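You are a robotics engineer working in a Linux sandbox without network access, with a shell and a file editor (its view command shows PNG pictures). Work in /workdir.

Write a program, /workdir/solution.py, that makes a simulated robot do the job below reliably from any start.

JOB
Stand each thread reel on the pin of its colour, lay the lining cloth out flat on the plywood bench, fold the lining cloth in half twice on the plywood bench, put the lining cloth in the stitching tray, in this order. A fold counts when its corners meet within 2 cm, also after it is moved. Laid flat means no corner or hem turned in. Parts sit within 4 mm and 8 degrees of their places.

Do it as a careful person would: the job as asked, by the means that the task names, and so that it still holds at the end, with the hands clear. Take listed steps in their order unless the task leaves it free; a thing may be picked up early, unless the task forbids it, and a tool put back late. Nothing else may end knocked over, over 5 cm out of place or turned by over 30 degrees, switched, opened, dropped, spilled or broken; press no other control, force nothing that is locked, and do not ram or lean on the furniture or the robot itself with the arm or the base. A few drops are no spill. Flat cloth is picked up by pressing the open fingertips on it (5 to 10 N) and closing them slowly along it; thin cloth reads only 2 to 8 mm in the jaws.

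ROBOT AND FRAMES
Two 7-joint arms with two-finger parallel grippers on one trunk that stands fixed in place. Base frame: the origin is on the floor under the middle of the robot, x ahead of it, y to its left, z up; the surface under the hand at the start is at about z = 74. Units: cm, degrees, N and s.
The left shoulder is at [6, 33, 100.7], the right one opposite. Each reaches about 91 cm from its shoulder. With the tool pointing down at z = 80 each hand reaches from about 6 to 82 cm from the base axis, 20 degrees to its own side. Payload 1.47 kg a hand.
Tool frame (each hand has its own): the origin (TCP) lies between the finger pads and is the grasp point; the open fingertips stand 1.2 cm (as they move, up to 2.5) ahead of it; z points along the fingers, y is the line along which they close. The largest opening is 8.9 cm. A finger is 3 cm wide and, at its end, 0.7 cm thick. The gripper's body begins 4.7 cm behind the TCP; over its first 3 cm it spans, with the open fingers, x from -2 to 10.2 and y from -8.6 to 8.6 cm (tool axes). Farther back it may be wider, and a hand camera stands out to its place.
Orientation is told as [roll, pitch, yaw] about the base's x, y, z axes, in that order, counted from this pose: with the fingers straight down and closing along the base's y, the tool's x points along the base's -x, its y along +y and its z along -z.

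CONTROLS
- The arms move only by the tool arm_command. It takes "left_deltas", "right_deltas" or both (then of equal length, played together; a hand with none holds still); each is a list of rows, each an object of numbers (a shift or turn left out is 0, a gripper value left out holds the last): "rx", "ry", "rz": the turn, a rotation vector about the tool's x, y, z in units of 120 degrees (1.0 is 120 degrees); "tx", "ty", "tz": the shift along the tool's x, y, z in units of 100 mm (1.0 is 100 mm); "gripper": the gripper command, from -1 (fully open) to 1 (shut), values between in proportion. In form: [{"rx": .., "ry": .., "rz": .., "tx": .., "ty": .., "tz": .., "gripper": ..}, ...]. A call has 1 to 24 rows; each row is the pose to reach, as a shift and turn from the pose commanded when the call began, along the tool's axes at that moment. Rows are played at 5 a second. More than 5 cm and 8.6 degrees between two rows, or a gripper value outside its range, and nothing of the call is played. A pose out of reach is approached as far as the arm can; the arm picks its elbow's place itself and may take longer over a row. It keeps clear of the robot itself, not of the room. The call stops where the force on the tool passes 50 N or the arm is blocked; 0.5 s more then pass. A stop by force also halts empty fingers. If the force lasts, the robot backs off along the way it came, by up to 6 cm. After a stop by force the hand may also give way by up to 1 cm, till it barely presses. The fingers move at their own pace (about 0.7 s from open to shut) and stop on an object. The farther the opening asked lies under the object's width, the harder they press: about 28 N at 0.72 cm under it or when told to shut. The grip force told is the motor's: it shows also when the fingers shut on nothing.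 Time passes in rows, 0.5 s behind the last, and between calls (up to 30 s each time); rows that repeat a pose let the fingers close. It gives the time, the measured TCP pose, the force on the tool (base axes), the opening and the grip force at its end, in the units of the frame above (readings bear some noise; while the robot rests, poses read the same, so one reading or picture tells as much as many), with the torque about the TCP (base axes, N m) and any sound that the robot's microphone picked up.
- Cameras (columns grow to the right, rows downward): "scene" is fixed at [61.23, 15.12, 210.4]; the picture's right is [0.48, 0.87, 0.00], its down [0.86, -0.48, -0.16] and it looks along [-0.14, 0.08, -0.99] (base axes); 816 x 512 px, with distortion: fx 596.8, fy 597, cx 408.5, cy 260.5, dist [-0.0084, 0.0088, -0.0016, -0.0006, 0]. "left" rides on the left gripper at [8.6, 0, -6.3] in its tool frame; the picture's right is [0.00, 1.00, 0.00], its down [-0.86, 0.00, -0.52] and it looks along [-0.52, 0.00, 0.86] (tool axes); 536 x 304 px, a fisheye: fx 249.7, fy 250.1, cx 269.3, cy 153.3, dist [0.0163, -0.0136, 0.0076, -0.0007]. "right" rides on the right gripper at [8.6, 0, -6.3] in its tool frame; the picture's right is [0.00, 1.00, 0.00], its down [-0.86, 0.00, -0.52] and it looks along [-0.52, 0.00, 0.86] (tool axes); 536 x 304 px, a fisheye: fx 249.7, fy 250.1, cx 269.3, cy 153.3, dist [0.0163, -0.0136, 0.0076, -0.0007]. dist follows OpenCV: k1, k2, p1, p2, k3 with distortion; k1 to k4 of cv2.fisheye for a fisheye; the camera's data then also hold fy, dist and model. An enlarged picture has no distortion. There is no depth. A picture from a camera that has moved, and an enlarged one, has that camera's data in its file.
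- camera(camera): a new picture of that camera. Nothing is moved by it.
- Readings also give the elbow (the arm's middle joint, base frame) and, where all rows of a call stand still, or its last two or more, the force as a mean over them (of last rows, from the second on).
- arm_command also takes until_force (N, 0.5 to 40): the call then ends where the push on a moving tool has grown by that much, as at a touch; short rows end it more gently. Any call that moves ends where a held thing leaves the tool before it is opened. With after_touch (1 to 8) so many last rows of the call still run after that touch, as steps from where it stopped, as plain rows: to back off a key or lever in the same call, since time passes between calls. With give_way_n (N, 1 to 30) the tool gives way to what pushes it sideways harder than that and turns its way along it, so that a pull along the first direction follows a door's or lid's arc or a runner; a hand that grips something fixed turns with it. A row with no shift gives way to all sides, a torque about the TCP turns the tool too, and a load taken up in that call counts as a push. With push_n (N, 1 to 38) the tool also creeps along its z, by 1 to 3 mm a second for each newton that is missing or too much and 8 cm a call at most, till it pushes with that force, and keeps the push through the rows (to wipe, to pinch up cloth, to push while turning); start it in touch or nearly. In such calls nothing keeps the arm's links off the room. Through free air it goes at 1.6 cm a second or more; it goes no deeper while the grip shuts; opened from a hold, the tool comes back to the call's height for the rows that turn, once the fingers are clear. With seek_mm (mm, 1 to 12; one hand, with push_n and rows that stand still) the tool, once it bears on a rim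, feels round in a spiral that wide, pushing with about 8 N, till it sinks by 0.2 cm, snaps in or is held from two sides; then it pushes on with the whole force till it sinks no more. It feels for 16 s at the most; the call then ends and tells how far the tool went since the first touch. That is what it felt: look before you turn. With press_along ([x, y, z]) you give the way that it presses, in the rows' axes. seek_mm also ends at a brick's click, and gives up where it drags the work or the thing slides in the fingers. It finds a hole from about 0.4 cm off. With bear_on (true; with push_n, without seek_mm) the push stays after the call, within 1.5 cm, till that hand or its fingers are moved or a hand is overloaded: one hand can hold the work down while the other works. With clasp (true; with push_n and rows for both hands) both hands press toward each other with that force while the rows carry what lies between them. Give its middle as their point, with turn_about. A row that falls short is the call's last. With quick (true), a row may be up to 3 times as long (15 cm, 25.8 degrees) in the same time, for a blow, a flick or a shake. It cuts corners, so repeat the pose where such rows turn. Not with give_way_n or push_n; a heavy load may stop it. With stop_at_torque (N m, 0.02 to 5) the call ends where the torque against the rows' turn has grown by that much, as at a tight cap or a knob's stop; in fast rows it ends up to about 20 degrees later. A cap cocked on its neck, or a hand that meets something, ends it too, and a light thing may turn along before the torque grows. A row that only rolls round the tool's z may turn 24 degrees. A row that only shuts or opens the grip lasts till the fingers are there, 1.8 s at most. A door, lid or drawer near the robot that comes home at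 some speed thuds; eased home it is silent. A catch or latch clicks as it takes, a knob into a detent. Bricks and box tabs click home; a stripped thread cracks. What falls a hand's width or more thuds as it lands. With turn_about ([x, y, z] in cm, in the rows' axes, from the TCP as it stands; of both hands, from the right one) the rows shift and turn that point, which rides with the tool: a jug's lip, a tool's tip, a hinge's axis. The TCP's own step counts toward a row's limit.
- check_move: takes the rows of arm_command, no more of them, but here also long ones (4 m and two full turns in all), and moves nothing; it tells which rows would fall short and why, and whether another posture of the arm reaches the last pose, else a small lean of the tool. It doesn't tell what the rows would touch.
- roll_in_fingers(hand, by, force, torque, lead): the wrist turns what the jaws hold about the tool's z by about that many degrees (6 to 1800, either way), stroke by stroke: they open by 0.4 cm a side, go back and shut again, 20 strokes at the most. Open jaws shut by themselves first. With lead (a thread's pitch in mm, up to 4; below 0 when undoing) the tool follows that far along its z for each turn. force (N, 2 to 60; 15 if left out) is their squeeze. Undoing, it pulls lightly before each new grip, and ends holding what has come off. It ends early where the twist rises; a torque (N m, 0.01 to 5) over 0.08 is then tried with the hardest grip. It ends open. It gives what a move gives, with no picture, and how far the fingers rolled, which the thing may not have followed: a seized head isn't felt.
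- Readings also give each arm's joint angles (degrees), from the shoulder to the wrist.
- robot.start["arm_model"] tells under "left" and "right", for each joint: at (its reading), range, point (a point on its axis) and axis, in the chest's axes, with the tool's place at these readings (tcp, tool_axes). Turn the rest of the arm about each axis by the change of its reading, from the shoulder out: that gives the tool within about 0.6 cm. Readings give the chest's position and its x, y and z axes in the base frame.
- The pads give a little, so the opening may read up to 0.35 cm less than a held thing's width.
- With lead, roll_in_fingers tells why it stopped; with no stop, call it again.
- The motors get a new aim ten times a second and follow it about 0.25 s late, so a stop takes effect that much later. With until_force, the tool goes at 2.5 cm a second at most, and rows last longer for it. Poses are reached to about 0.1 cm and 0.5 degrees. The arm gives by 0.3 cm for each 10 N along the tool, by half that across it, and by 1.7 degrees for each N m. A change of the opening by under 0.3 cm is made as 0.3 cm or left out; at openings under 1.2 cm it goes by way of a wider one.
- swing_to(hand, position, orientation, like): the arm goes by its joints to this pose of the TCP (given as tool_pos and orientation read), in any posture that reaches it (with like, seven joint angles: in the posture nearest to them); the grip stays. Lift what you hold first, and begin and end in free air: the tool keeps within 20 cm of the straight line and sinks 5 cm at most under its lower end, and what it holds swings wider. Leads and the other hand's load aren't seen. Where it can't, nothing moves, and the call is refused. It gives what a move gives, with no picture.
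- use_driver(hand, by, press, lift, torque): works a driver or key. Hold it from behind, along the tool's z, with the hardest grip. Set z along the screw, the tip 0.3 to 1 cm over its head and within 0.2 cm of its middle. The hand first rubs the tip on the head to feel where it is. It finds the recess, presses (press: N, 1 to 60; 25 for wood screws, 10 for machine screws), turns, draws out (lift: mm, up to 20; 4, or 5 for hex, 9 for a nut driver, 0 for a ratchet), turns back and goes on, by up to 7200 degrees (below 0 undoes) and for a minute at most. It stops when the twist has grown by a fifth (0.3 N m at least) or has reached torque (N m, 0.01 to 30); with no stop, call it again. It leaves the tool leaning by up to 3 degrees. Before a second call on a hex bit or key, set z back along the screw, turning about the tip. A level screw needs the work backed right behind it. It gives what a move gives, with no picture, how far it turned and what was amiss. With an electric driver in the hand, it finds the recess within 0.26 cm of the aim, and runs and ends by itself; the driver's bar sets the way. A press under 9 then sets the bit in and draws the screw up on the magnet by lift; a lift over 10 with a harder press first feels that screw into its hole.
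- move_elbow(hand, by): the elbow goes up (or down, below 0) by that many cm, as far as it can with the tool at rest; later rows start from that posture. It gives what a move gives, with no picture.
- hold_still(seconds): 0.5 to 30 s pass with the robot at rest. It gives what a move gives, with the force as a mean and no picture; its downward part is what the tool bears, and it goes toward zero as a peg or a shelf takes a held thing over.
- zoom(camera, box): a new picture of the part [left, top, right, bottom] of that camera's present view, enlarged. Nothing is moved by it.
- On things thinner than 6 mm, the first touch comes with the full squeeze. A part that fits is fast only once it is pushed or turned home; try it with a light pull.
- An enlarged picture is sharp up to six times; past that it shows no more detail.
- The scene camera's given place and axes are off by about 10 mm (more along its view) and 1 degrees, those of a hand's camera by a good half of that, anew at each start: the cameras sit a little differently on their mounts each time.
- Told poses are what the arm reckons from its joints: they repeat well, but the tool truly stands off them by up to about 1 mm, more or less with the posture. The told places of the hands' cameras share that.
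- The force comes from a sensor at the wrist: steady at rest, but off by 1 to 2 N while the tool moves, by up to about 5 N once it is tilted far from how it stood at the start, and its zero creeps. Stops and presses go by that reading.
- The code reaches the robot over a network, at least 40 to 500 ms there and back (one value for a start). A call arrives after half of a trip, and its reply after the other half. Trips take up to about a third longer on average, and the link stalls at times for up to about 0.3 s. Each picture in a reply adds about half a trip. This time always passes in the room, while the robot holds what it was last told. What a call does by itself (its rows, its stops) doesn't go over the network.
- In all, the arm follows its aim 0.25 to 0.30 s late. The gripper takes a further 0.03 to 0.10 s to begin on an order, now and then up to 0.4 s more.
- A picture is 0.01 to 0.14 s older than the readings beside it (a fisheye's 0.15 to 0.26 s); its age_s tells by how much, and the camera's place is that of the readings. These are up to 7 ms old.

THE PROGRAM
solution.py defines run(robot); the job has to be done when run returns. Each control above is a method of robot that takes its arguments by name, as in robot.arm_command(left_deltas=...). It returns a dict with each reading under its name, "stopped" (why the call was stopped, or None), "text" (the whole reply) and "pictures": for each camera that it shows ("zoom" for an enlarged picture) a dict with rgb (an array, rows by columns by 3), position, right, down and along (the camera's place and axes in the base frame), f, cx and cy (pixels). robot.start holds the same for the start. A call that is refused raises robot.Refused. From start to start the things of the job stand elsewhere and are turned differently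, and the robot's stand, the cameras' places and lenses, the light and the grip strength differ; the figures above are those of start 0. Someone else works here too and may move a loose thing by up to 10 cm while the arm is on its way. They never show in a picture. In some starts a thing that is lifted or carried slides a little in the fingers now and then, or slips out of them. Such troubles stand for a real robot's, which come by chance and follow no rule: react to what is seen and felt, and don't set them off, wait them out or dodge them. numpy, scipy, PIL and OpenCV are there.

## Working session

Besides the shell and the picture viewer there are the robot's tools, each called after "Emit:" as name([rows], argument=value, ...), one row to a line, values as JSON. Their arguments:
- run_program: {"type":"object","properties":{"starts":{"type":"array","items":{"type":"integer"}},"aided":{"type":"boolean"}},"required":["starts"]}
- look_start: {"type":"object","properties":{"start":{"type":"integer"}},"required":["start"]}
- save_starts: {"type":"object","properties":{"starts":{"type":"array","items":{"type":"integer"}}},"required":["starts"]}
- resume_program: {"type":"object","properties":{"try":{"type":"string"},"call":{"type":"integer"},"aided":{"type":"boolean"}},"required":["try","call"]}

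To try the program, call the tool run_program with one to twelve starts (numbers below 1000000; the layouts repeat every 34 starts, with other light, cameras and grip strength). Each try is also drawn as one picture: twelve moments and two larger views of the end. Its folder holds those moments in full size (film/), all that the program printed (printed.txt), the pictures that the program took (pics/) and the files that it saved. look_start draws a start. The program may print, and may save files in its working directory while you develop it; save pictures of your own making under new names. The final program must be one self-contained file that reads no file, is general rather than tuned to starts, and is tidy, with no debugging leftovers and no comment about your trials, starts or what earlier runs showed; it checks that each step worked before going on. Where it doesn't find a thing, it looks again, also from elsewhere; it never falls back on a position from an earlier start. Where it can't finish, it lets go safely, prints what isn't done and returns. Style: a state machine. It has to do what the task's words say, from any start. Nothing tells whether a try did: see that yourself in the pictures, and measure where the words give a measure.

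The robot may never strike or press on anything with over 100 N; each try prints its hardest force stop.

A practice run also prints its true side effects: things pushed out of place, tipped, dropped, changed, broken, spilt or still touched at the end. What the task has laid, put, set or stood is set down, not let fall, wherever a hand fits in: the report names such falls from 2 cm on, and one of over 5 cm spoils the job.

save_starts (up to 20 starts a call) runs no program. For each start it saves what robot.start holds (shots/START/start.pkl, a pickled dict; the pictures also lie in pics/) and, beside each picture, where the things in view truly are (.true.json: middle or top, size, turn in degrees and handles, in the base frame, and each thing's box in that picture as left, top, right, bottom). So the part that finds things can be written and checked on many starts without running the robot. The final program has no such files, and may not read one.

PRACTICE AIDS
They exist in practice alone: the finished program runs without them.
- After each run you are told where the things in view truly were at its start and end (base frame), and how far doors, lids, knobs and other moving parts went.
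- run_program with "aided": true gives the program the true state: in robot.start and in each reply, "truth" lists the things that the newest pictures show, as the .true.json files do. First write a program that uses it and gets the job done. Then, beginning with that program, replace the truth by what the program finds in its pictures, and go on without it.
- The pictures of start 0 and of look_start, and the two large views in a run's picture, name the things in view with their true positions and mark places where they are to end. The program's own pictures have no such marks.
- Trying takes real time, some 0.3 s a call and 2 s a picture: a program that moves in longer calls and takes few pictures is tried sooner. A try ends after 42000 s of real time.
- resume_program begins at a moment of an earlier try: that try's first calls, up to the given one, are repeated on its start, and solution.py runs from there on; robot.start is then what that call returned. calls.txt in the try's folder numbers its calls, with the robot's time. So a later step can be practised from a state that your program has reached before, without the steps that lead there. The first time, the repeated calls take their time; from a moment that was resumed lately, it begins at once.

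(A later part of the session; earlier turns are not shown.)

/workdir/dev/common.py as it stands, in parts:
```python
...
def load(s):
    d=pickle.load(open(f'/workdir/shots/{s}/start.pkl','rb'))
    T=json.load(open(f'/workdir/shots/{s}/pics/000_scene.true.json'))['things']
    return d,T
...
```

```bash
cd /workdir; cat src/e_outline.py; grep -n "def cloth_outline" -A45 src/f_world.py; cat exp/res.py dev/mkres.py
```

```text
# ---------------------------------------------------------------- seeing the cloth

def cloth_share(seen):
    """From 0 beside the red cloth to 1 on it; a half on its edge."""
    return np.nan_to_num(np.clip(seen[..., 1] / 0.84, 0, 1) * (seen[..., 2] < 0.17 + 0.25 * seen[..., 1]))


def largest_patch(mask):
    labels, count = ndimage.label(ndimage.binary_opening(mask, iterations=2))
    if not count:
        return labels > 0
    patch = labels == 1 + np.bincount(labels.ravel())[1:].argmax()
    return ndimage.binary_fill_holes(ndimage.binary_dilation(patch, iterations=3, mask=mask))


def fit_line(points):
    """A point of the line through points, its way from first to last, and how far they stray from it."""
    middle = points.mean(0)
    _, spread, axes = np.linalg.svd(points - middle, full_matrices=False)
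    return middle, axes[0] * np.sign(axes[0] @ (points[-1] - points[0]) + 1e-9), spread[1] / math.sqrt(len(points))


def crossing(a, a_way, b, b_way):
    return a + a_way * ((b - a) @ across(b_way)) / (a_way @ across(b_way) + 1e-9)


@dataclass
class Tip:
    """A point of the cloth's outline that juts out. ways: along the outline, ahead and back.
    corner: where these would meet. quality: from 0 to 1, how much it looks like a free corner of the cloth."""
    index: int
    point: np.ndarray
    ways: tuple
    corner: np.ndarray
    quality: float


class Outline:
    """The cloth as a view shows it in the plan. rim: points around it, anticlockwise, STEP apart."""

    STEP = 0.25

    def __init__(self, view, low, high, z=BENCH_Z + CLOTH_THICKNESS):
        self.grid = Grid(low, high, 0.125)
        seen = cv2.GaussianBlur(np.nan_to_num(view.tones_at(self.grid.points(z))), (0, 0), 0.8)
        self.mask = largest_patch(cloth_share(seen) > 0.5)
        self.area = self.mask.sum() * self.grid.cell ** 2
        if self.area < 60.0:
            raise Setback("the lining cloth is not to be seen")
        contours, _ = cv2.findContours(self.mask.astype(np.uint8), cv2.RETR_EXTERNAL, cv2.CHAIN_APPROX_NONE)
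        rim = ndimage.gaussian_filter1d(self.grid.place(max(contours, key=len)[:, 0, ::-1]), 1.0, axis=0, mode="wrap")
        run = np.concatenate([[0.0], np.cumsum(length(np.diff(rim, axis=0)))])
        self.rim = np.column_stack([np.interp(np.arange(0.0, run[-1], self.STEP), run, line) for line in rim.T])
        self.depth = ndimage.distance_transform_edt(self.mask) * self.grid.cell
        lightness = seen[..., 0]
        self.creases = np.abs(cv2.GaussianBlur(lightness, (0, 0), 1.0) - cv2.GaussianBlur(lightness, (0, 0), 3.0))

    def stretch(self, index, start, end):
        """The rim's points between two distances along it from a point."""
        steps = np.linspace(start, end, round(abs(end - start) / self.STEP) + 1) / self.STEP
        return self.rim[(index + np.round(steps).astype(int)) % len(self.rim)]

    @cached_property
    def tips(self):
        ahead, back = unit(np.roll(self.rim, -8, 0) - self.rim), unit(self.rim - np.roll(self.rim, 8, 0))
        turn = np.degrees(np.arctan2((across(back.T).T * ahead).sum(1), (back * ahead).sum(1)))
        return [self.tip(k) for k in np.flatnonzero((turn > 30) & (turn == ndimage.maximum_filter1d(turn, 21, mode="wrap")))]

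    def tip(self, index):
        (a, ahead, a_stray), (b, back, b_stray) = (fit_line(self.stretch(index, 0.75 * s, 5.0 * s)) for s in (1, -1))
        point = self.rim[index]
        angle = (bearing(back) - bearing(ahead)) % 360
        corner = crossing(a, ahead, b, back)
        blunt = length(corner - point)
        inside = point + Grid((0.0, 0.0), (6.0, 6.0), 0.25).points(0.0)[..., :2] @ np.array([ahead, back])
        inside = inside[self.grid.read(self.depth, inside) > 0.9]
        creased = np.mean(self.grid.read(self.creases, inside) > 0.02) if len(inside) else 1.0
        quality = (np.interp(angle, (15, 50, 78, 100, 125, 160), (0.5, 0.8, 1.0, 1.0, 0.3, 0.1))
                   * np.interp(blunt, (0.4, 1.2), (1.0, 0.5))
                   * np.interp(a_stray + b_stray, (0.08, 0.3), (1.0, 0.6))
                   * np.interp(creased, (0.02, 0.3), (1.0, 0.6)))
        return Tip(index, point, (ahead, back), corner if blunt < 1.5 else point, float(quality))

    def worth(self, a, b):
        """How likely it is that the cloth falls open when it hangs from two tips: most of all if
        a whole edge runs from the one to the other."""
        apart = length(a.point - b.point)
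        run = self.STEP * min((a.index - b.index) % len(self.rim), (b.index - a.index) % len(self.rim))
        whole = max(np.interp(run - side, (-9.0, -1.0, 1.0, 5.0), (0.0, 1.0, 1.0, 0.0)) * weight
                    for side, weight in zip(CLOTH_SIDES, (1.0, 0.85)))
        straight = np.interp(apart / run, (0.82, 0.95, 0.99), (0.0, 0.8, 1.0))
        return (a.quality + b.quality + min(a.quality, b.quality)) * (0.4 + whole * straight) * min(apart / 32.0, 1.0)

    @cached_property
    def corners(self):
        """Those of the four-sided figure that fits the rim, anticlockwise."""
        corners = cv2.boxPoints(cv2.minAreaRect(self.rim.astype(np.float32))).astype(float)
        for tolerance in (3.0, 1.0):
            sides = []
            for a, b in zip(corners, np.roll(corners, -1, 0)):
                along, off = Frame(a, bearing(b - a)).local(self.rim).T
                near = (np.abs(off) < tolerance) & (along > tolerance) & (along < length(b - a) - tolerance)
                sides.append(fit_line(self.rim[near])[:2] if near.sum() > 20 else (a, unit(b - a)))
            corners = np.array([crossing(*sides[k - 1], *sides[k]) for k in range(4)])
        return corners

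    def whole_corners(self):
        """Where the corners of a nearly flat cloth would be if none of it were turned in, each
        with the ways of its edges. What is missing is put on the more creased side."""
        box = cv2.boxPoints(cv2.minAreaRect(self.rim.astype(np.float32))).astype(float)
        frame = Frame(box.mean(0), bearing(box[1] - box[0]))
        half = np.abs(frame.local(box[0]))
        cells = np.argwhere((self.creases > 0.02) & (self.depth > 0.9))
        creases = frame.local(self.grid.place(cells))
        ends = np.array([[(creases[:, k] * sign > half[k] - 7.0).sum() + 20.0 for k in (0, 1)] for sign in (-1, 1)]) ** 2
        sizes = min((np.array(CLOTH_SIDES)[::k] for k in (1, -1)),
                    key=lambda sizes: 10 * np.maximum(2 * half - sizes - 1.5, 0).sum() + np.abs(sizes - 2 * half) @ (1 - ends.sum(0) / ends.sum()))
        missing = np.maximum(sizes - 2 * half, 0.0) * ends / ends.sum(0)
        (a, b), (c, d) = -half - missing[0], half + missing[1]
        whole = frame.place([(a, b), (c, b), (c, d), (a, d)])
        if np.abs(np.sort(self.sides) - np.repeat(CLOTH_SIDES, 2)).max() < 0.8:
            whole = self.corners
        return [(whole[k], unit(whole[k - 3] - whole[k]), unit(whole[k - 1] - whole[k]), length(whole[k - 3] - whole[k]))
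                for k in range(4)]

    def shortfall(self, point):
        """The way from a point to the cloth; none if it is on it."""
        inside = cv2.pointPolygonTest(self.rim.astype(np.float32), tuple(map(float, point)), False) > 0
        return (self.rim[length(self.rim - point).argmin()] - point) * (not inside)

    @property
    def sides(self):
        return length(np.roll(self.corners, -1, 0) - self.corners)

    @property
    def unevenness(self):
        """How far the rim and its four-sided figure are apart at the most."""
        figure = self.corners.astype(np.float32)
        return max(max(abs(cv2.pointPolygonTest(figure, tuple(point), True)) for point in self.rim[::2]),
                   length(self.rim[:, None] - self.corners).min(0).max())
229:    def cloth_outline(self):
230-        for hand in HANDS:
231-            self.park(hand)
232-        grid = Grid(self.bounds[0] - 4.0, self.bounds[1], 0.5)
233-        points = grid.points(BENCH_Z)
234-        scene = self.look("scene")
235-        self.note_tray(scene)
236-        points = points[largest_patch(cloth_share(scene.tones_at(points)) > 0.5)]
237-        if not len(points):
238-            raise Setback("the lining cloth is not to be seen")
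239-        view = self.look_closer(points[::5, None] + at(4.0 * spokes(8), 0.0))
240-        return Outline(view, points.min(0) - 4.0, points.max(0) + 4.0, self.ground(points.mean(0)) + CLOTH_THICKNESS)

MOMENTS={'011_10:98': {'cams': {'scene': [[0.12410646593807426, 0.3398008452759611, -0.5873313429007013, -0.46366623232082277, 0.2317711665355106, -0.3947098500648455, -0.22112379855579284], [4.8266448974609375, 0.14518213272094727, -0.2724146842956543]], 'left': [[-0.5877730301465836, 0.13944372906575658, -0.12698386522266608, -0.1714939342814012, 0.786171527497895, 0.06378579996854056, -0.021594025499207532], [4.968422889709473, 0.10071420669555664, -0.2617063522338867]], 'right': [[0.05692658304900399, -0.2917532165879353, 0.4837810976851109, 0.24037677015794146, -0.1486191043192839, -0.3877686434697727, -0.44396683277281007], [4.938292026519775, 0.11625957489013672, -0.2702903747558594]]}, 'corner': [20.0, -57.5], 'tray': [53.448917956735855, -29.034912124251345, 289.21116580865043], 'board': [41.5, 43.0, 168.0], 't': 245.6}, '011_2:72': {'cams': {'scene': [[0.25503824122173196, -0.030252463592569917, -0.32988729629526375, -0.30571366761121865, -0.05847530146084181, 0.22721936950630048, -0.09176425954895692], [4.8685712814331055, 0.08280563354492188, -0.27593135833740234]], 'left': [[0.08606531912960547, -0.04012181534868843, 0.17999310939940155, 0.16003863822163727, -0.5388066395903296, -0.47440916011326273, -0.13432307713288996], [4.850399494171143, 0.1400890350341797, -0.32892513275146484]], 'right': [[-0.002780285123808983, 0.2670098243678839, 1.9126275484969872, -0.03630805452096165, -0.35521881197483274, -0.17211669235589758, 0.0018178020125566507], [4.679656505584717, 0.13146305084228516, -0.331357479095459]]}, 'corner': [25.0, -62.5], 'tray': [63.248622665728206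, -34.266296423399275, 211.34774315557186], 'board': [46.0, 34.5, 171.0], 't': 162.1}, '011_13:56': {'cams': {'scene': [[0.05552796903687729, 0.08585750036431791, 1.960451377863098, -0.7865649855760765, 0.15501925303179387, 0.08660356036345193, 0.7028720576829557], [4.831399440765381, 0.14763593673706055, -0.28223228454589844]], 'left': [[-0.10644580828736497, -0.4578811231599372, -0.6805178682897576, -0.006540092538075506, -0.04429530933897082, 0.1404379541384433, 0.3812221868964446], [4.897063732147217, 0.12812089920043945, -0.2925248146057129]], 'right': [[0.041666249619270276, -0.23511587441939905, 0.5017228125521439, -0.3076214844628306, -0.021824106173752217, 0.6083957246034306, 0.17681324208840063], [4.8330912590026855, 0.1862506866455078, -0.33213376998901367]]}, 'corner': [24.5, -52.5], 'tray': [55.997101776574084, -23.76912542559392, 275.7173798739614], 'board': [47.0, 44.0, 177.0], 't': 107.5}}
class _Proxy:
    def __init__(s,r,start): s._r,s.start=r,start
    def __getattr__(s,k): return getattr(s._r,k)
def resumed(robot):
    st=dict(robot.start); st.update(robot.hold_still(seconds=.5)); pics={}
    for c in('left','right','scene'):
        r=robot.camera(camera=c); pics[c]=r['pictures'][c]
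    st['pictures']=pics; st['truth']=r.get('truth',[])
    name=min(MOMENTS,key=lambda k:abs(MOMENTS[k]['t']+2-st['time_s'])); M=MOMENTS[name]; log('MOMENT',name,st['time_s'])
    global find_bench,_t0
    _t0=_time.time()
    fb=find_bench; find_bench=lambda v:np.array(M['corner'])
    j=Job(_Proxy(robot,st)); p=j.place; find_bench=fb
    for c,(e,w) in M['cams'].items(): p.cameras[c].error=np.array(e); p.cameras[c].wood=np.array(w,np.float32)
    p.doubt=0.; p.tray=Frame(np.array(M['tray'][:2]),M['tray'][2]); p.board=M['board'] and Frame(np.array(M['board'][:2]),M['board'][2])
    for t in truth(j.body,'stitching tray'):
        if 'centre' in t and length(np.array(t['centre'][:2])-p.tray.centre)>1.5: log('TRAY MOVED',t)
    for c,t in zip(COLOURS,truth(j.body,'thread reel')):
        if t['centre'][2]>78.5: p.seated=set(COLOURS)
        else: p.standing[c]=np.array(t['centre'])+[0,0,2.8]
    _json.dump({k:v for k,v in M.items() if k!='t'},open('calib.json','w'))
    j.begin_cloth(); _cloth[0]=1
    return name,j
def CT(j): return np.array(cloth_truth(j.body)['own_corners'])
def run(robot):
    try: experiment(*resumed(robot))
    except _Watchdog: print('WATCHDOG')
    except Exception: log('CRASH',_tb.format_exc()); print(_tb.format_exc()[-600:])
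"""mkres.py run:call ... -> exp/res.py with the calibrations of those moments"""
import sys,json
M={}
for a in sys.argv[1:]:
    run,n=a.split(':'); D='/workdir/runs/'+run.replace('_','_start')
    J={j['n']:j for j in map(json.loads,open(D+'/joints.jsonl'))}
    k=max(i for i in J if i<=int(n) and 'left_width' in J[i])
    M[a]=dict(json.load(open(D+'/calib.json')),t=J[k]['time_s'])
open('/workdir/exp/res.py','w').write('\nMOMENTS='+repr(M)+'''
class _Proxy:
    def __init__(s,r,start): s._r,s.start=r,start
    def __getattr__(s,k): return getattr(s._r,k)
def resumed(robot):
    st=dict(robot.start); st.update(robot.hold_still(seconds=.5)); pics={}
    for c in('left','right','scene'):
        r=robot.camera(camera=c); pics[c]=r['pictures'][c]
    st['pictures']=pics; st['truth']=r.get('truth',[])
    name=min(MOMENTS,key=lambda k:abs(MOMENTS[k]['t']+2-st['time_s'])); M=MOMENTS[name]; log('MOMENT',name,st['time_s'])
    global find_bench,_t0
    _t0=_time.time()
    fb=find_bench; find_bench=lambda v:np.array(M['corner'])
    j=Job(_Proxy(robot,st)); p=j.place; find_bench=fb
    for c,(e,w) in M['cams'].items(): p.cameras[c].error=np.array(e); p.cameras[c].wood=np.array(w,np.float32)
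    p.doubt=0.; p.tray=Frame(np.array(M['tray'][:2]),M['tray'][2]); p.board=M['board'] and Frame(np.array(M['board'][:2]),M['board'][2])
    for t in truth(j.body,'stitching tray'):
        if 'centre' in t and length(np.array(t['centre'][:2])-p.tray.centre)>1.5: log('TRAY MOVED',t)
    for c,t in zip(COLOURS,truth(j.body,'thread reel')):
        if t['centre'][2]>78.5: p.seated=set(COLOURS)
        else: p.standing[c]=np.array(t['centre'])+[0,0,2.8]
    _json.dump({k:v for k,v in M.items() if k!='t'},open('calib.json','w'))
    j.begin_cloth(); _cloth[0]=1
    return name,j
def CT(j): return np.array(cloth_truth(j.body)['own_corners'])
def run(robot):
    try: experiment(*resumed(robot))
    except _Watchdog: print('WATCHDOG')
    except Exception: log('CRASH',_tb.format_exc()); print(_tb.format_exc()[-600:])
''')
```

```bash
cd /workdir; for s in 8:125 20:92 13:90 2:171; do r=${s%%:*}; n=${s##*:}; grep -E "^  #($((n-3))|$((n-2))|$((n-1))|$((n+1))|$((n+2))) " runs/016_start$r/log.txt | cut -c1-90 | head -3; grep "LOOK #$n " runs/016_start$r/log.txt | cut -c1-260; cat runs/016_start$r/calib.json | cut -c1-10 >/dev/null; python -c "
import json;c=json.load(open('runs/016_start$r/calib.json'));print(c['corner'],c['tray'],c['board'])"; done; sed -n 1,143p src/d_view.py
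```

```text
  #122 [318.1s real 925 cpu 20] swing  L [34.25 43.29 94.99] h5 l[-0. -0.] w3.48 F[-0.3  0
  #123 [321.5s real 928 cpu 20] swing  R [ 20.91 -58.97 100.97] h-45 l[ 0. -0.] w3.51 F[0.
  #124 camera scene
  LOOK #125 area 822 sides [37.86 21.77 37.44 21.56] uneven 0.5 folds 1 closed [[1.0, 0.0]] stuck 1 (0.5, [[31.9, 28.8, 74.1], [32.8, -8.5, 74.1], [33.0, -8.6, 74.1], [31.8, 28.5, 74.1]])
[25.0, -62.5] [59.71052815735506, -32.669211044906405, 235.34555014479113] [43.0, 35.5, 177.0]
  #89 [239.0s real 544 cpu 16] swing  L [32.   48.05 95.05] h15 l[ 0. -0.] w3.51 F[ 0.3 -0
  #90 [242.6s real 547 cpu 16] swing  R [ 21.02 -59.04 101.01] h-45 l[0. 0.] w3.51 F[-0.1 
  #91 camera scene
  LOOK #92 area 822 sides [21.51 37.98 21.79 37.29] uneven 0.4 folds 1 closed [[-1.0, 0.0]] stuck 0 (0.51, [[55.8, 28.6, 74.6], [55.4, -8.8, 74.8], [55.5, -9.4, 74.1], [55.9, 28.3, 74.1]])
[25.0, -57.0] [53.547107926789856, -31.431350240158057, 252.61096689077488] [46.5, 39.5, 168.0]
  #87 [200.3s real 479 cpu 17] swing  R [ 44.89 -39.65  93.89] h-68 l[-10.  10.] w3.52 F[-
  #88 [203.1s real 481 cpu 17] swing  R [ 21.03 -58.99 101.  ] h-45 l[-0. -0.] w3.52 F[ 0.
  #89 camera scene
  LOOK #90 area 812 sides [21.41 38.   21.55 36.96] uneven 0.8 folds 1 closed [[-1.0, 0.0]] stuck 0 (0.51, [[55.4, 34.7, 74.5], [55.3, -2.6, 74.9], [54.7, -3.3, 75.0], [55.5, 34.0, 74.1]])
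[24.5, -52.5] [55.99737161078846, -23.78274524354425, 275.8659115609696] [47.0, 44.0, 177.0]
  #168 [423.0s real 1179 cpu 30] swing  L [34.13 43.22 94.98] h5 l[0. 0.] w3.51 F[ 0.4 -0.
  #169 [426.3s real 1182 cpu 30] swing  R [ 20.98 -58.95 101.02] h-45 l[ 0. -0.] w3.51 F[0
  #170 camera scene
  LOOK #171 area 814 sides [37.37 21.71 37.27 21.56] uneven 0.5 folds 1 closed [[1.0, 0.1]] stuck 2 (0.51, [[36.2, -11.7, 75.1], [33.9, 25.2, 74.1], [34.0, 25.5, 74.1], [36.1, -11.4, 74.9]])
[25.0, -62.5] [63.23452718519571, -34.233573929558304, 211.4187717845511] [46.0, 34.5, 171.0]


# ---------------------------------------------------------------- cameras

def tones(rgb):
    """Logarithmic lightness, redness and blueness: a colour cast only shifts them."""
    red, green, blue = np.moveaxis(np.log(np.asarray(rgb, np.float32) + 8.0), -1, 0)
    return np.stack([(red + green + blue) / 3, red - green, blue - green], -1)


class Camera:
    """What is learnt of a camera: the errors of its mount and lens, and the tone in which it sees the bench."""

    def __init__(self, name, picture):
        self.name = name
        self.error = np.zeros(7)  # shift in cm, turn in degrees, focal length in per cent
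        self.doubt = np.array([1.0, 1.0, 2.0, 1.0, 1.0, 1.0, 1.0]) * (1.0 if name == "scene" else 0.6)
        self.wood = np.zeros(3, np.float32)
        seen = View(self, picture).tones_at(Grid((28.0, -25.0), (95.0, 45.0), 1.0).points(BENCH_Z))
        seen = seen[(seen[..., 1] < 0.5) & (seen[..., 0] > np.nanpercentile(seen[..., 0], 40))]
        self.wood = np.median(seen, 0)


class Grid:
    """Square cells over a part of the plan; rows run along x and columns along y."""

    def __init__(self, low, high, cell):
        self.low, self.cell = np.asarray(low, float)[:2], cell
        self.shape = tuple(np.ceil((np.asarray(high)[:2] - self.low) / cell).astype(int))

    def place(self, cells):
        return self.low + np.asarray(cells) * self.cell

    def points(self, z):
        return at(self.place(np.moveaxis(np.indices(self.shape), 0, -1)), z)

    def read(self, values, xy):
        cells = np.moveaxis((np.asarray(xy)[..., :2] - self.low) / self.cell, -1, 0)
        found = ndimage.map_coordinates(values, cells.reshape(2, -1), order=1, mode="nearest")
        return found.reshape(cells.shape[1:])


class View:
    """A picture with its camera's geometry, and balls that cover the arms as they then stood."""

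    def __init__(self, camera, picture, balls=()):
        self.camera, self.picture, self.balls = camera, picture, list(balls)
        self.rgb = np.ascontiguousarray(picture["rgb"])
        self.size = np.array(self.rgb.shape[1::-1])
        self.focal = np.array([picture["f"], picture.get("fy", picture["f"])])
        self.middle = np.array([picture["cx"], picture["cy"]])
        self.told_axes = np.column_stack([picture["right"], picture["down"], picture["along"]])

    @property
    def position(self):
        return self.picture["position"] + self.told_axes @ self.camera.error[:3]

    @property
    def axes(self):
        return self.told_axes @ turning(self.camera.error[3:6])

    def pixels(self, points, anywhere=False):
        """Where points show in the picture; NaN for those outside it."""
        x, y, z = np.moveaxis((np.asarray(points, float) - self.position) @ self.axes, -1, 0)
        radius = np.hypot(x, y) + 1e-9
        angle = np.arctan2(radius, z)
        model = self.picture.get("model")
        if model == "fisheye":
            scale = angle * np.polyval([*self.picture["dist"][3::-1], 1.0], angle ** 2) / radius
            x, y = x * scale, y * scale
        else:
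            x, y = x / np.maximum(z, 1e-3), y / np.maximum(z, 1e-3)
            if model:
                k1, k2, p1, p2, k3 = self.picture["dist"]
                r2 = x * x + y * y
                scale = np.polyval([k3, k2, k1, 1.0], r2) + 2 * (p1 * y + p2 * x)
                x, y = x * scale + p2 * r2, y * scale + p1 * r2
        pixels = np.stack([x, y], -1) * self.focal * (1 + self.camera.error[6] / 100) + self.middle
        shown = (angle < 1.05) & ((pixels >= 0) & (pixels <= self.size - 1)).all(-1)
        return np.where(shown[..., None] | anywhere, pixels, np.nan)

    def tones_at(self, points):
        """The tones seen toward points, counted from the bench's; NaN outside the picture."""
        pixels = self.pixels(points).astype(np.float32)
        lookup = np.nan_to_num(pixels).reshape(-1, pixels.shape[-2], 2)
        rgb = cv2.remap(self.rgb, lookup, None, cv2.INTER_LINEAR).reshape(*pixels.shape[:-1], 3)
        return tones(rgb) - self.camera.wood + 0 * pixels[..., :1]

    def hidden(self, points, more_balls=()):
        """Which points lie behind the arms, or behind more balls."""
        rays = unit(np.asarray(points, float) - self.position).astype(np.float32)
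        behind = np.zeros(rays.shape[:-1], bool)
        for middle, radius in self.balls + list(more_balls):
            distance = length(middle - self.position)
            if distance > 2.5 * radius:
                behind |= rays @ unit(middle - self.position).astype(np.float32) > math.cos(radius / distance)
        return behind

    def slant(self, point):
        """How far a point's line of sight runs sideways for each cm of height."""
        return length((self.position - point)[:2]) / (self.position[2] - point[2])

    def slid(self, points, z):
        """Points moved along their lines of sight to a height."""
        rays = np.asarray(points, float) - self.position
        return self.position + rays * ((z - self.position[2]) / rays[..., 2])[..., None]


def ring_mean(values, inner, outer, cell):
    reach = math.ceil(outer / cell)
    radius = np.hypot(*np.mgrid[-reach:reach + 1, -reach:reach + 1]) * cell
    kernel = ((radius >= inner) & (radius <= outer)).astype(np.float32)
    return cv2.filter2D(np.asarray(values, np.float32), -1, kernel / kernel.sum())


def peaks(score, least, apart):
    """The cells where a score tops its surroundings, best first."""
    cells = np.argwhere((score > least) & (score == ndimage.maximum_filter(score, apart)))
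    return cells[np.argsort(-score[tuple(cells.T)])]


def fit_circle(view, centre, radius):
    """Fits the rim of an evenly coloured level disc near a point of its plane. Returns its middle,
    its radius and the share of the rim that is seen."""
    z, middle, rays = centre[2], np.array(centre[:2]), spokes(64)
    for span in (0.3 * radius, 0.18 * radius):
        radii = radius + np.linspace(-span, span, 41)
        seen = view.tones_at(at(middle + rays[:, None] * radii[:, None], z))
        change = length(ndimage.gaussian_filter1d(seen * [1.0, 2.0, 2.0], 2.0, axis=1, order=1, mode="nearest"))
        shown = np.isfinite(change).all(1)
        if shown.sum() < 32:
            return np.array(centre), radius, 0.0
        change = change[shown]
        near = np.abs(np.arange(41) - change.argmax(1)[:, None]) <= 8
        weights = np.maximum(change - 0.6 * change.max(1, keepdims=True), 1e-9) * near
        rim = middle + rays[shown] * (weights @ radii / weights.sum(1))[:, None]
        for tolerance in (0.3, 0.2, 0.1, 0.06, 0.05, 0.05):
            misses = length(rim - middle) - radius
            trust = 1 / (1 + (misses / tolerance) ** 2)
            slopes = np.column_stack([unit(rim - middle), np.ones(len(rim))])
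            step = np.linalg.lstsq(slopes * trust[:, None], misses * trust, rcond=None)[0]
            middle, radius = middle + step[:2], radius + step[2]
    return at(middle, z), radius, np.sum(np.abs(misses) < 0.1) / len(rays)
```

```bash
cd /workdir; sed -n 1,228p src/f_world.py; cat exp/x5.py | head -80
```

```text
# ---------------------------------------------------------------- the workplace

HAND_CAMERA, HAND_CAMERA_AIM = np.array([8.6, 0.0, -6.3]), unit([-0.42, 0.0, 0.91])
TRAVEL_Z = 91.0


class Workplace:
    """What is known of the bench and the things on it, and the ways to look at them."""

    def __init__(self, body):
        self.body = body
        pictures = body.robot.start["pictures"]
        self.cameras = {name: Camera(name, pictures[name]) for name in ("scene", *HANDS)}
        self.first_views = [self.view(name, pictures[name]) for name in self.cameras]
        self.corner = find_bench(self.first_views)
        self.doubt = 2.0
        self.tray = self.board = None
        self.standing, self.seated, self.heap = {}, set(), []
        self.parkings = {}

    @property
    def bounds(self):
        return self.corner, self.corner + [BENCH_DEPTH, BENCH_WIDTH]

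    def pin(self, colour):
        return self.tray.place(PINS[COLOURS.index(colour)])

    def seat(self, colour):
        """Where the top of a reel is on its pin."""
        return at(self.pin(colour), SEATED_TOP_Z)

    def reel_tops(self, but=None):
        tops = {**self.standing, **{colour: self.seat(colour) for colour in self.seated}}
        return [top for colour, top in tops.items() if colour != but]

    def ground(self, xy):
        """The height of what a reel stands on at a place."""
        if (np.abs(self.tray.local(xy)) < TRAY_HALF).all():
            return DISC_Z if self.tray.local(xy)[1] > PIN_ROW - 3.4 else TRAY_FLOOR_Z
        on_board = self.board and (np.abs(self.board.local(xy)) < BOARD_HALF).all()
        return BENCH_Z + BOARD_THICKNESS if on_board else BENCH_Z

    def furniture(self):
        """The walls along the bench's left and far edges, the shelf on struts over its far right
        corner, the robot's own stand and all that is behind it."""
        (_, right), (far, left) = self.bounds
        return [block((50.0, left + 50.3), (200.0, 50.0), rounding=self.doubt),
                block((far + 50.0, 0.0), (50.0, 200.0), rounding=self.doubt),
                block((far, right), (28.5, 35.0), 130.0, 113.5, rounding=self.doubt),
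                *[block((far, right + aside), (out, 1.0), 130.0, low, rounding=self.doubt)
                  for aside in (3.2, 31.7) for out, low in ((8.0, 103.0), (15.0, 107.0), (22.0, 110.5))],
                block((4.0, 0.0), (11.5, 48.0), BENCH_Z + 1.0),
                block((-5.0, 0.0), rounding=3.0),
                block((-67.0, 0.0), (50.0, 200.0))]

    def blocks(self, but=None):
        """All that the hands must keep off, but for one reel."""
        blocks = self.furniture() + self.heap
        blocks += [block(top, top=top[2], rounding=REEL_RADIUS) for top in self.reel_tops(but)]
        blocks += [block(pin, top=PIN_TOP_Z, rounding=0.3) for pin in self.tray.place(PINS)] + self.board_blocks()
        x, y = np.subtract(TRAY_HALF, 0.5)
        for middle, half in (((x, 0), (0, y)), ((-x, 0), (0, y)), ((0, -y), (x, 0)), ((0, y), (x, 0))):
            blocks.append(block(self.tray.place(middle), half, TRAY_RIM_Z, yaw=self.tray.yaw, rounding=0.5))
        return blocks + [block(self.pin("white"), (x, 3.4), DISC_Z, yaw=self.tray.yaw)]

    def board_blocks(self):
        board = self.board
        return [block(board.centre, BOARD_HALF, BENCH_Z + BOARD_THICKNESS, yaw=board.yaw)] if board else []

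    def in_tray(self, points):
        return (np.abs(self.tray.local(points) - TRAY_BAY) < np.add(TRAY_BAY_HALF, 0.5)).all()

    def overall(self, height=86.0):
        """The furniture, and a layer over the whole bench that covers whatever may be on it."""
        return self.furniture() + [block(np.mean(self.bounds, 0), (BENCH_DEPTH / 2, BENCH_WIDTH / 2), height)]

    def go(self, route):
        self.body.travel(route, self.overall())

    def view(self, name, picture):
        body = self.body
        arms = [body.arm[h].balls(body.joints(h)[None], body.opening(h)) for h in HANDS]
        return View(self.cameras[name], picture, [ball for middles, radii in arms for ball in zip(middles[0], radii)])

    def look(self, name):
        return self.view(name, self.body.call("camera", camera=name)["pictures"][name])

    def look_closer(self, points):
        """An enlarged picture of the scene that covers some points."""
        whole = self.first_views[0]
        pixels = whole.pixels(points, anywhere=True).reshape(-1, 2)
        low = np.clip(pixels.min(0), 0, whole.size - 60)
        box = [int(v) for v in (*low, *np.clip(pixels.max(0), low + 60, whole.size))]
        return self.view("scene", self.body.call("zoom", camera="scene", box=box)["pictures"]["zoom"])

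    def nearer_hand(self, point):
        return min(HANDS, key=lambda hand: length(point[:2] - self.body.arm[hand].shoulder[:2]))

    def look_at(self, hand, target, turn=0.0, tilt=25.0, distance=28.0):
        """Points a hand's camera at a target, as nearly from the asked side as the arm can."""
        outward = self.body.arm[hand].outward(target)
        options = []
        for t, lean, far in itertools.product(range(-100, 101, 20), (0, 12, 25, 40, 55), (0, 5, 12)):
            pose = Pose.tilted(target, outward + t, lean)
            pose = pose.shifted(-pose.axes @ (HAND_CAMERA + (distance + far) * HAND_CAMERA_AIM))
            behind = max(0.0, self.corner[0] - pose.pos[0])
            options.append((abs(t - turn) + abs(lean - tilt) + 4 * far + 10 * behind, [pose]))
        self.go(self.body.best_route(hand, options, MAX_OPENING, self.overall()))
        return self.look(hand)

    def parking(self, hand):
        """A place on a hand's own side, out of the other's way and the scene camera's view."""
        if (hand, self.doubt) not in self.parkings:
            arm, options = self.body.arm[hand], []
            for facing, reach, z in itertools.product(range(-20, 61, 10), (25, 30, 36), (95, 101)):
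                pos = at(arm.shoulder[:2] + reach * way(SIDE[hand] * facing), z)
                options.append((2 * abs(reach - 30) - z / 3 - facing, [Pose.tilted(pos, SIDE[hand] * (facing - 15))]))
            lane = Grid(self.corner + [2.0, 20.0], self.corner + [50.0, 97.0], 1.5).points(BENCH_Z)

            def price(route):
                middles, radii = arm.balls(route.postures, PINCH_OPENING)
                view = View(self.cameras["scene"], self.first_views[0].picture, zip(middles[0], radii))
                return route.price + 3 * view.hidden(lane).sum()

            routes = self.body.routes(hand, options, MAX_OPENING, self.overall())
            self.parkings[hand, self.doubt] = min(routes, key=lambda route: (route.room < 0, price(route)))
        return self.parkings[hand, self.doubt]

    def park(self, hand):
        route = self.parking(hand)
        if length(self.body.pose(hand).pos - route.keys[0].pos) > 1.0:
            self.go(route)

    def loose_tops(self, view, reach=200.0):
        """The reel tops over the bench in a view but for those at the pins, which a pin on a pale disc may feign."""
        low, high = np.clip(view.position[:2] + [[-reach], [reach]], *self.bounds)
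        pins = self.tray.place(PINS)
        return [(top, colour) for top, colour in find_reel_tops(view, low - 1.0, high + 1.0)
                if length(pins - view.slid(top, DISC_Z)[:2]).min() > DISC_RADIUS
                and length(pins - view.slid(top, SEATED_TOP_Z)[:2]).min() > REEL_RADIUS]

    def calibrate(self, views):
        """Adjusts the cameras and the places of tray and reels till all their lines of sight meet."""
        tops = [(view, top, colour) for view in views for top, colour in self.loose_tops(view)]
        named = [(top, colour) for view, top, colour in tops if colour and length(top - view.position) < 70.0]
        reels = {colour: np.median([top for top, c in named if c == colour], 0) for _, colour in named}
        sightings = []
        for view in views:
            tray = find_tray(view, self.tray.centre - 30.0, self.tray.centre + 30.0)
            seen = {COLOURS.index(colour): disc for colour, disc in (find_discs(view, tray) if tray else {}).items()}
            for k, guess in enumerate(reels.values(), len(PINS)):
                near = min((top for v, top, _ in tops if v is view), key=lambda t: length(t - guess), default=guess + 9)
                if length(near - guess) < (4.5 if view.camera.name == "scene" else 3.0):
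                    seen[k] = near
            if seen:
                sightings.append((view, list(seen), view.pixels(list(seen.values()), anywhere=True)))
        doubts = np.concatenate([camera.doubt for camera in self.cameras.values()])

        def misses(unknowns, heights, height_doubt, tolerance):
            errors, tray, places = np.split(unknowns, [len(doubts), len(doubts) + 3])
            for camera, error in zip(self.cameras.values(), errors.reshape(3, -1)):
                camera.error = error
            self.tray, self.standing = Frame(tray[:2], tray[2]), dict(zip(reels, places.reshape(-1, 3)))
            marks = np.vstack([at(self.tray.place(PINS), DISC_Z), places.reshape(-1, 3)])
            off = np.vstack([view.pixels(marks[seen], anywhere=True) - pixels for view, seen, pixels in sightings]) / 0.5
            off /= np.sqrt(1 + length(off) / tolerance + (length(off) / (3 * tolerance)) ** 2)[:, None]
            return np.concatenate([errors / doubts, (places[2::3] - heights) / height_doubt, off.ravel()])

        unknowns = np.concatenate([0 * doubts, self.tray.centre, [self.tray.yaw], *reels.values()])
        for height_doubt, tolerance in ((0.5, 20.0), (0.03, 3.0)):
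            heights = np.array([self.ground(self.standing.get(c, reels[c])) + REEL_HEIGHT for c in reels])
            unknowns = least_squares(misses, unknowns, args=(heights, height_doubt, tolerance), max_nfev=10).x
            misses(unknowns, heights, height_doubt, tolerance)
            self.board = find_board([v for v in views if v.camera.name != "right"], *self.bounds, self.tray)
        self.corner, self.doubt = find_bench(self.first_views + views[-1:]), 0.0

    def fit_tray(self, middles):
        """Moves the tray so that its pins are under the middles of their colours."""
        if middles:
            own = np.array([PINS[COLOURS.index(colour)] for colour in middles])
            seen = np.array(list(middles.values()))[:, :2]
            yaw = bearing((own[:, 0] - own[:, 0].mean()) @ seen) if len(middles) > 2 else self.tray.yaw
            self.tray = Frame(seen.mean(0) - Frame(np.zeros(2), yaw).place(own.mean(0)), yaw)

    def note_tray(self, view):
        """Brings the tray's place up to date. Returns the free discs and the seated tops that show."""
        def marks(tray):
            tops = find_seated(view, tray)
            discs = {c: middle for c, middle in find_discs(view, tray).items() if c not in self.seated | set(tops)}
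            return len(discs) + len(tops), tray, discs, tops

        found = marks(self.tray)
        if found[0] < 3:
            middle = self.pin("white")
            rough = find_tray(view, middle - 28.0, middle + 28.0, self.seated, self.tray.yaw + np.arange(-60, 61, 2))
            found = max(found, marks(rough or self.tray), key=lambda option: option[0])
        _, self.tray, discs, tops = found
        self.fit_tray({**discs, **tops})
        return discs, tops

    def note_reels(self, view):
        """Brings the places of the standing reels in a hand's view up to date. Returns their colours."""
        seen = set()
        for top, colour in self.loose_tops(view, 26.0):
            z = self.ground(top) + REEL_HEIGHT
            if gaps(at(top, BENCH_Z), self.heap) > 2.0 or top[2] < z + 0.7:
                top = view.slid(top, z)
            lost = set(COLOURS) - self.seated - set(self.standing)
            known = [c for c, old in self.standing.items() if length((top - old)[:2]) < 2.4]
            if known and colour not in lost:
                colour = known[0]
            elif len(lost) == 1 and not colour:
                colour, = lost
            if colour and colour not in self.seated | seen:
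                self.standing = {c: old for c, old in self.standing.items() if c not in known} | {colour: top}
                seen.add(colour)
        return seen

    def note_heap(self, view):
        """Covers the cloth with blocks that grow higher toward its middle."""
        grid = Grid(*self.bounds, 0.5)
        inside = ndimage.distance_transform_edt(largest_patch(cloth_share(view.tones_at(grid.points(76.0))) > 0.5))
        cells = np.argwhere(inside[::7, ::7] > 1) * 7
        self.heap = [block(grid.place(cell), top=min(83.0, 77.5 + 0.6 * inside[tuple(cell)]), rounding=2.0)
                     for cell in cells]


LIMIT[:]=[6000,3000]
_rng=np.random.default_rng()
_c=lambda *a:a[_rng.integers(len(a))]
def draw():
    c=_c
    P.update(opening=(c(4.5,5.5),c(6.,8.5,8.5)),force=(10.,c(8.,14.)),lean=(c(0.,20.,35.),c(0.,20.,35.)),drag=(c(0.,1.),c(0.,1.)),inset=(2.,c(1.2,2.)),
             first=c(True,True,False),prelift=c(0.,5.),carryforce=c(10.,16.),carryopen=c(6.,8.5),corner=c(2.6,3.4),bisect=c(True,True,False),heapbisect=c(False,False,True),
             iron=c(True,True,False),laydrag=c(3.,6.),flip=True,step=c(-.15,0.),rows=11)
    log('PARAM',P)
draw()
_tf=open('trials.jsonl','w')
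_tried=[False]
def _opts(self,hand,pinch,outboard,tilt):
    out=[]
    for side,more in itertools.product((90,-90),(0,7,-7,16,-16)):
        turn=self.body.arm[hand].unwound(Pose.tilted(at(pinch.spot,BENCH_Z),bearing(pinch.sweep)+side,more).leaning(-tilt*outboard))
        g=pinch.pose(turn,pinch.opening,BENCH_Z)
        out.append((3*abs(more)+10*(way(turn.heading)@outboard<0),[g.at_height(TRAVEL_Z),g,g.raised(6)],(pinch,turn)))
    return out
def trial_cloth(self):
    c=_c; body=self.body
    inward=unit(self.closed[0]); depth=self.cloth.sides.min()
    todo=[float(x) for x in _rng.permutation([-11.4,-5.7,5.7,11.4])]+(['a','b'] if _rng.random()<.35 else [])
    for off in todo:
        T=np.array(cloth_truth(body)['own_corners'])[:,:2]; o=np.argsort(T@across(inward)); a,b=T[o[:2]].mean(0),T[o[2:]].mean(0)
        edge=unit(b-a); inw=across(edge)*np.sign(across(edge)@inward)
        v=dict(kind=c('along','along','along','along','first','first','out','diag'),opening=c(5.,6.5,8.5),force=c(6.,10.,20.),tilt=c(0,0,18),inset=c(.5,1.2,2.,4.),rows=c(4,11,11,20),step=c(None,None,0.),off=off,prelift=0.,corner=0)
        if isinstance(off,str):
            p,e=(a,edge) if off=='a' else (b,-edge)
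            v.update(kind=c('cbis','cbis','cout','calong'),tilt=0,corner=c(2.6,3.4),step=None); h=unit(inw+e)
            if v['kind']=='cbis': v['opening']=2*v['corner']-1; pinch=Pinch(p+v['corner']*h,across(h),v['opening'],v['force'],2)
            elif v['kind']=='cout': v.update(opening=5.5,step=0.); pinch=Pinch(p+2*e+4*inw,inw,5.5,v['force'],2,0.)
            else: v.update(opening=5.5,step=0.); pinch=Pinch(p+4*e+2*inw,e,5.5,v['force'],2,0.)
            outboard=-h
        else:
            base=(a+b)/2+off*edge; outboard=-inw
            if v['kind']=='first': v.update(tilt=0,step=None,prelift=c(0.,5.),inset=c(1.2,2.))
            if v['tilt']: v['inset']=c(1.7,2.5)
            if v['kind'] in('along','first'): pinch=Pinch(base+v['inset']*inw,edge,v['opening'],v['force'],2,v['step'])
            else:
                s=inw if v['kind']=='out' else unit(inw+edge*np.sign(-off)); v.update(tilt=0,step=0.,inset=c(2.,3.5)); v['opening']=(v['inset']+1.5)/(s@inw)+(1.5 if v['kind']=='diag' else 0)
                pinch=Pinch(base+v['inset']*inw,s,v['opening'],v['force'],2,0.)
        if v['kind']=='first':
            other=Pinch(base+(depth-2.)*inw,edge,v['opening'],10.,2)
            plans=[self.cloth_routes({h:_opts(self,h,pinch,outboard,0),OTHER[h]:_opts(self,OTHER[h],other,inw,0)}) for h in HANDS]
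        else: plans=[self.cloth_routes({h:_opts(self,h,pinch,outboard,v['tilt'])}) for h in HANDS]
        routes=min(filter(None,plans),key=total_price,default=None)
        if not routes: log('  TRIAL noroute',v); continue
        self.approach(routes); grips={r.hand:r.note for r in routes}; hand=[h for h in grips if grips[h][0] is pinch][0]
        if len(routes)==2:
            self.pinch({OTHER[hand]:grips[OTHER[hand]]}); v['wother']=body.opening(OTHER[hand])
            if v['prelift']: body.move({OTHER[hand]:body.pose(OTHER[hand]).raised(v['prelift'])},speed=8.)
        P['rows']=v['rows']; self.pinch({hand:grips[hand]}); P['rows']=11
        v.update(w0=body.opening(hand),n=_n[0],hand=hand,cam=float(way(grips[hand][1].heading)@outboard),lean=float(length(grips[hand][1].lean)),T0=T.tolist(),spot=pinch.spot.tolist(),inw=inw.tolist())
        body.move({hand:body.pose(hand).raised(4.),'wait':.2},speed=8.)
        v.update(w1=body.opening(hand),T1=cloth_truth(body)['own_corners']); body.call('camera',camera=hand); v['pic']=_n[0]
        _tf.write(_json.dumps(v)+'\n'); _tf.flush(); log('  TRIAL',v['kind'],v['w0'],v['w1'])
        body.move({h:p.pose(t,0.,BENCH_Z+.7) for h,(p,t) in grips.items()},speed=8.)
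        self.holding={}
        legs=[{**{h:p.pose(t,o,z) for h,(p,t) in grips.items()},'open':dict.fromkeys(grips,o),'speed':3.} for o,z in [(2.2,BENCH_Z+.7),*[(o,BENCH_Z) for o in np.linspace(2.2,min(pinch.opening+.4,8.9),6)]]]
        body.move(*legs,{h:p.pose(t,pinch.opening,BENCH_Z+3) for h,(p,t) in grips.items()},{h:p.pose(t,pinch.opening,TRAVEL_Z-2) for h,(p,t) in grips.items()})
    return self.look_at_cloth
Job.trial_cloth=trial_cloth
_look=Job.look_at_cloth
def _look2(self):
    n=_look(self)
    if n is None: log('DONE'); self.closed,self.smoothed,n=[],0,self.lift_cloth
    if self.folds==0: _tried[0]=_rng.random()<.4
    if self.folds==1 and not _tried[0]: _tried[0]=True; n=self.trial_cloth
    draw()
    return n
_look2.__name__='look_at_cloth'
Job.look_at_cloth=_look2
MOST_SECONDS=9000
```

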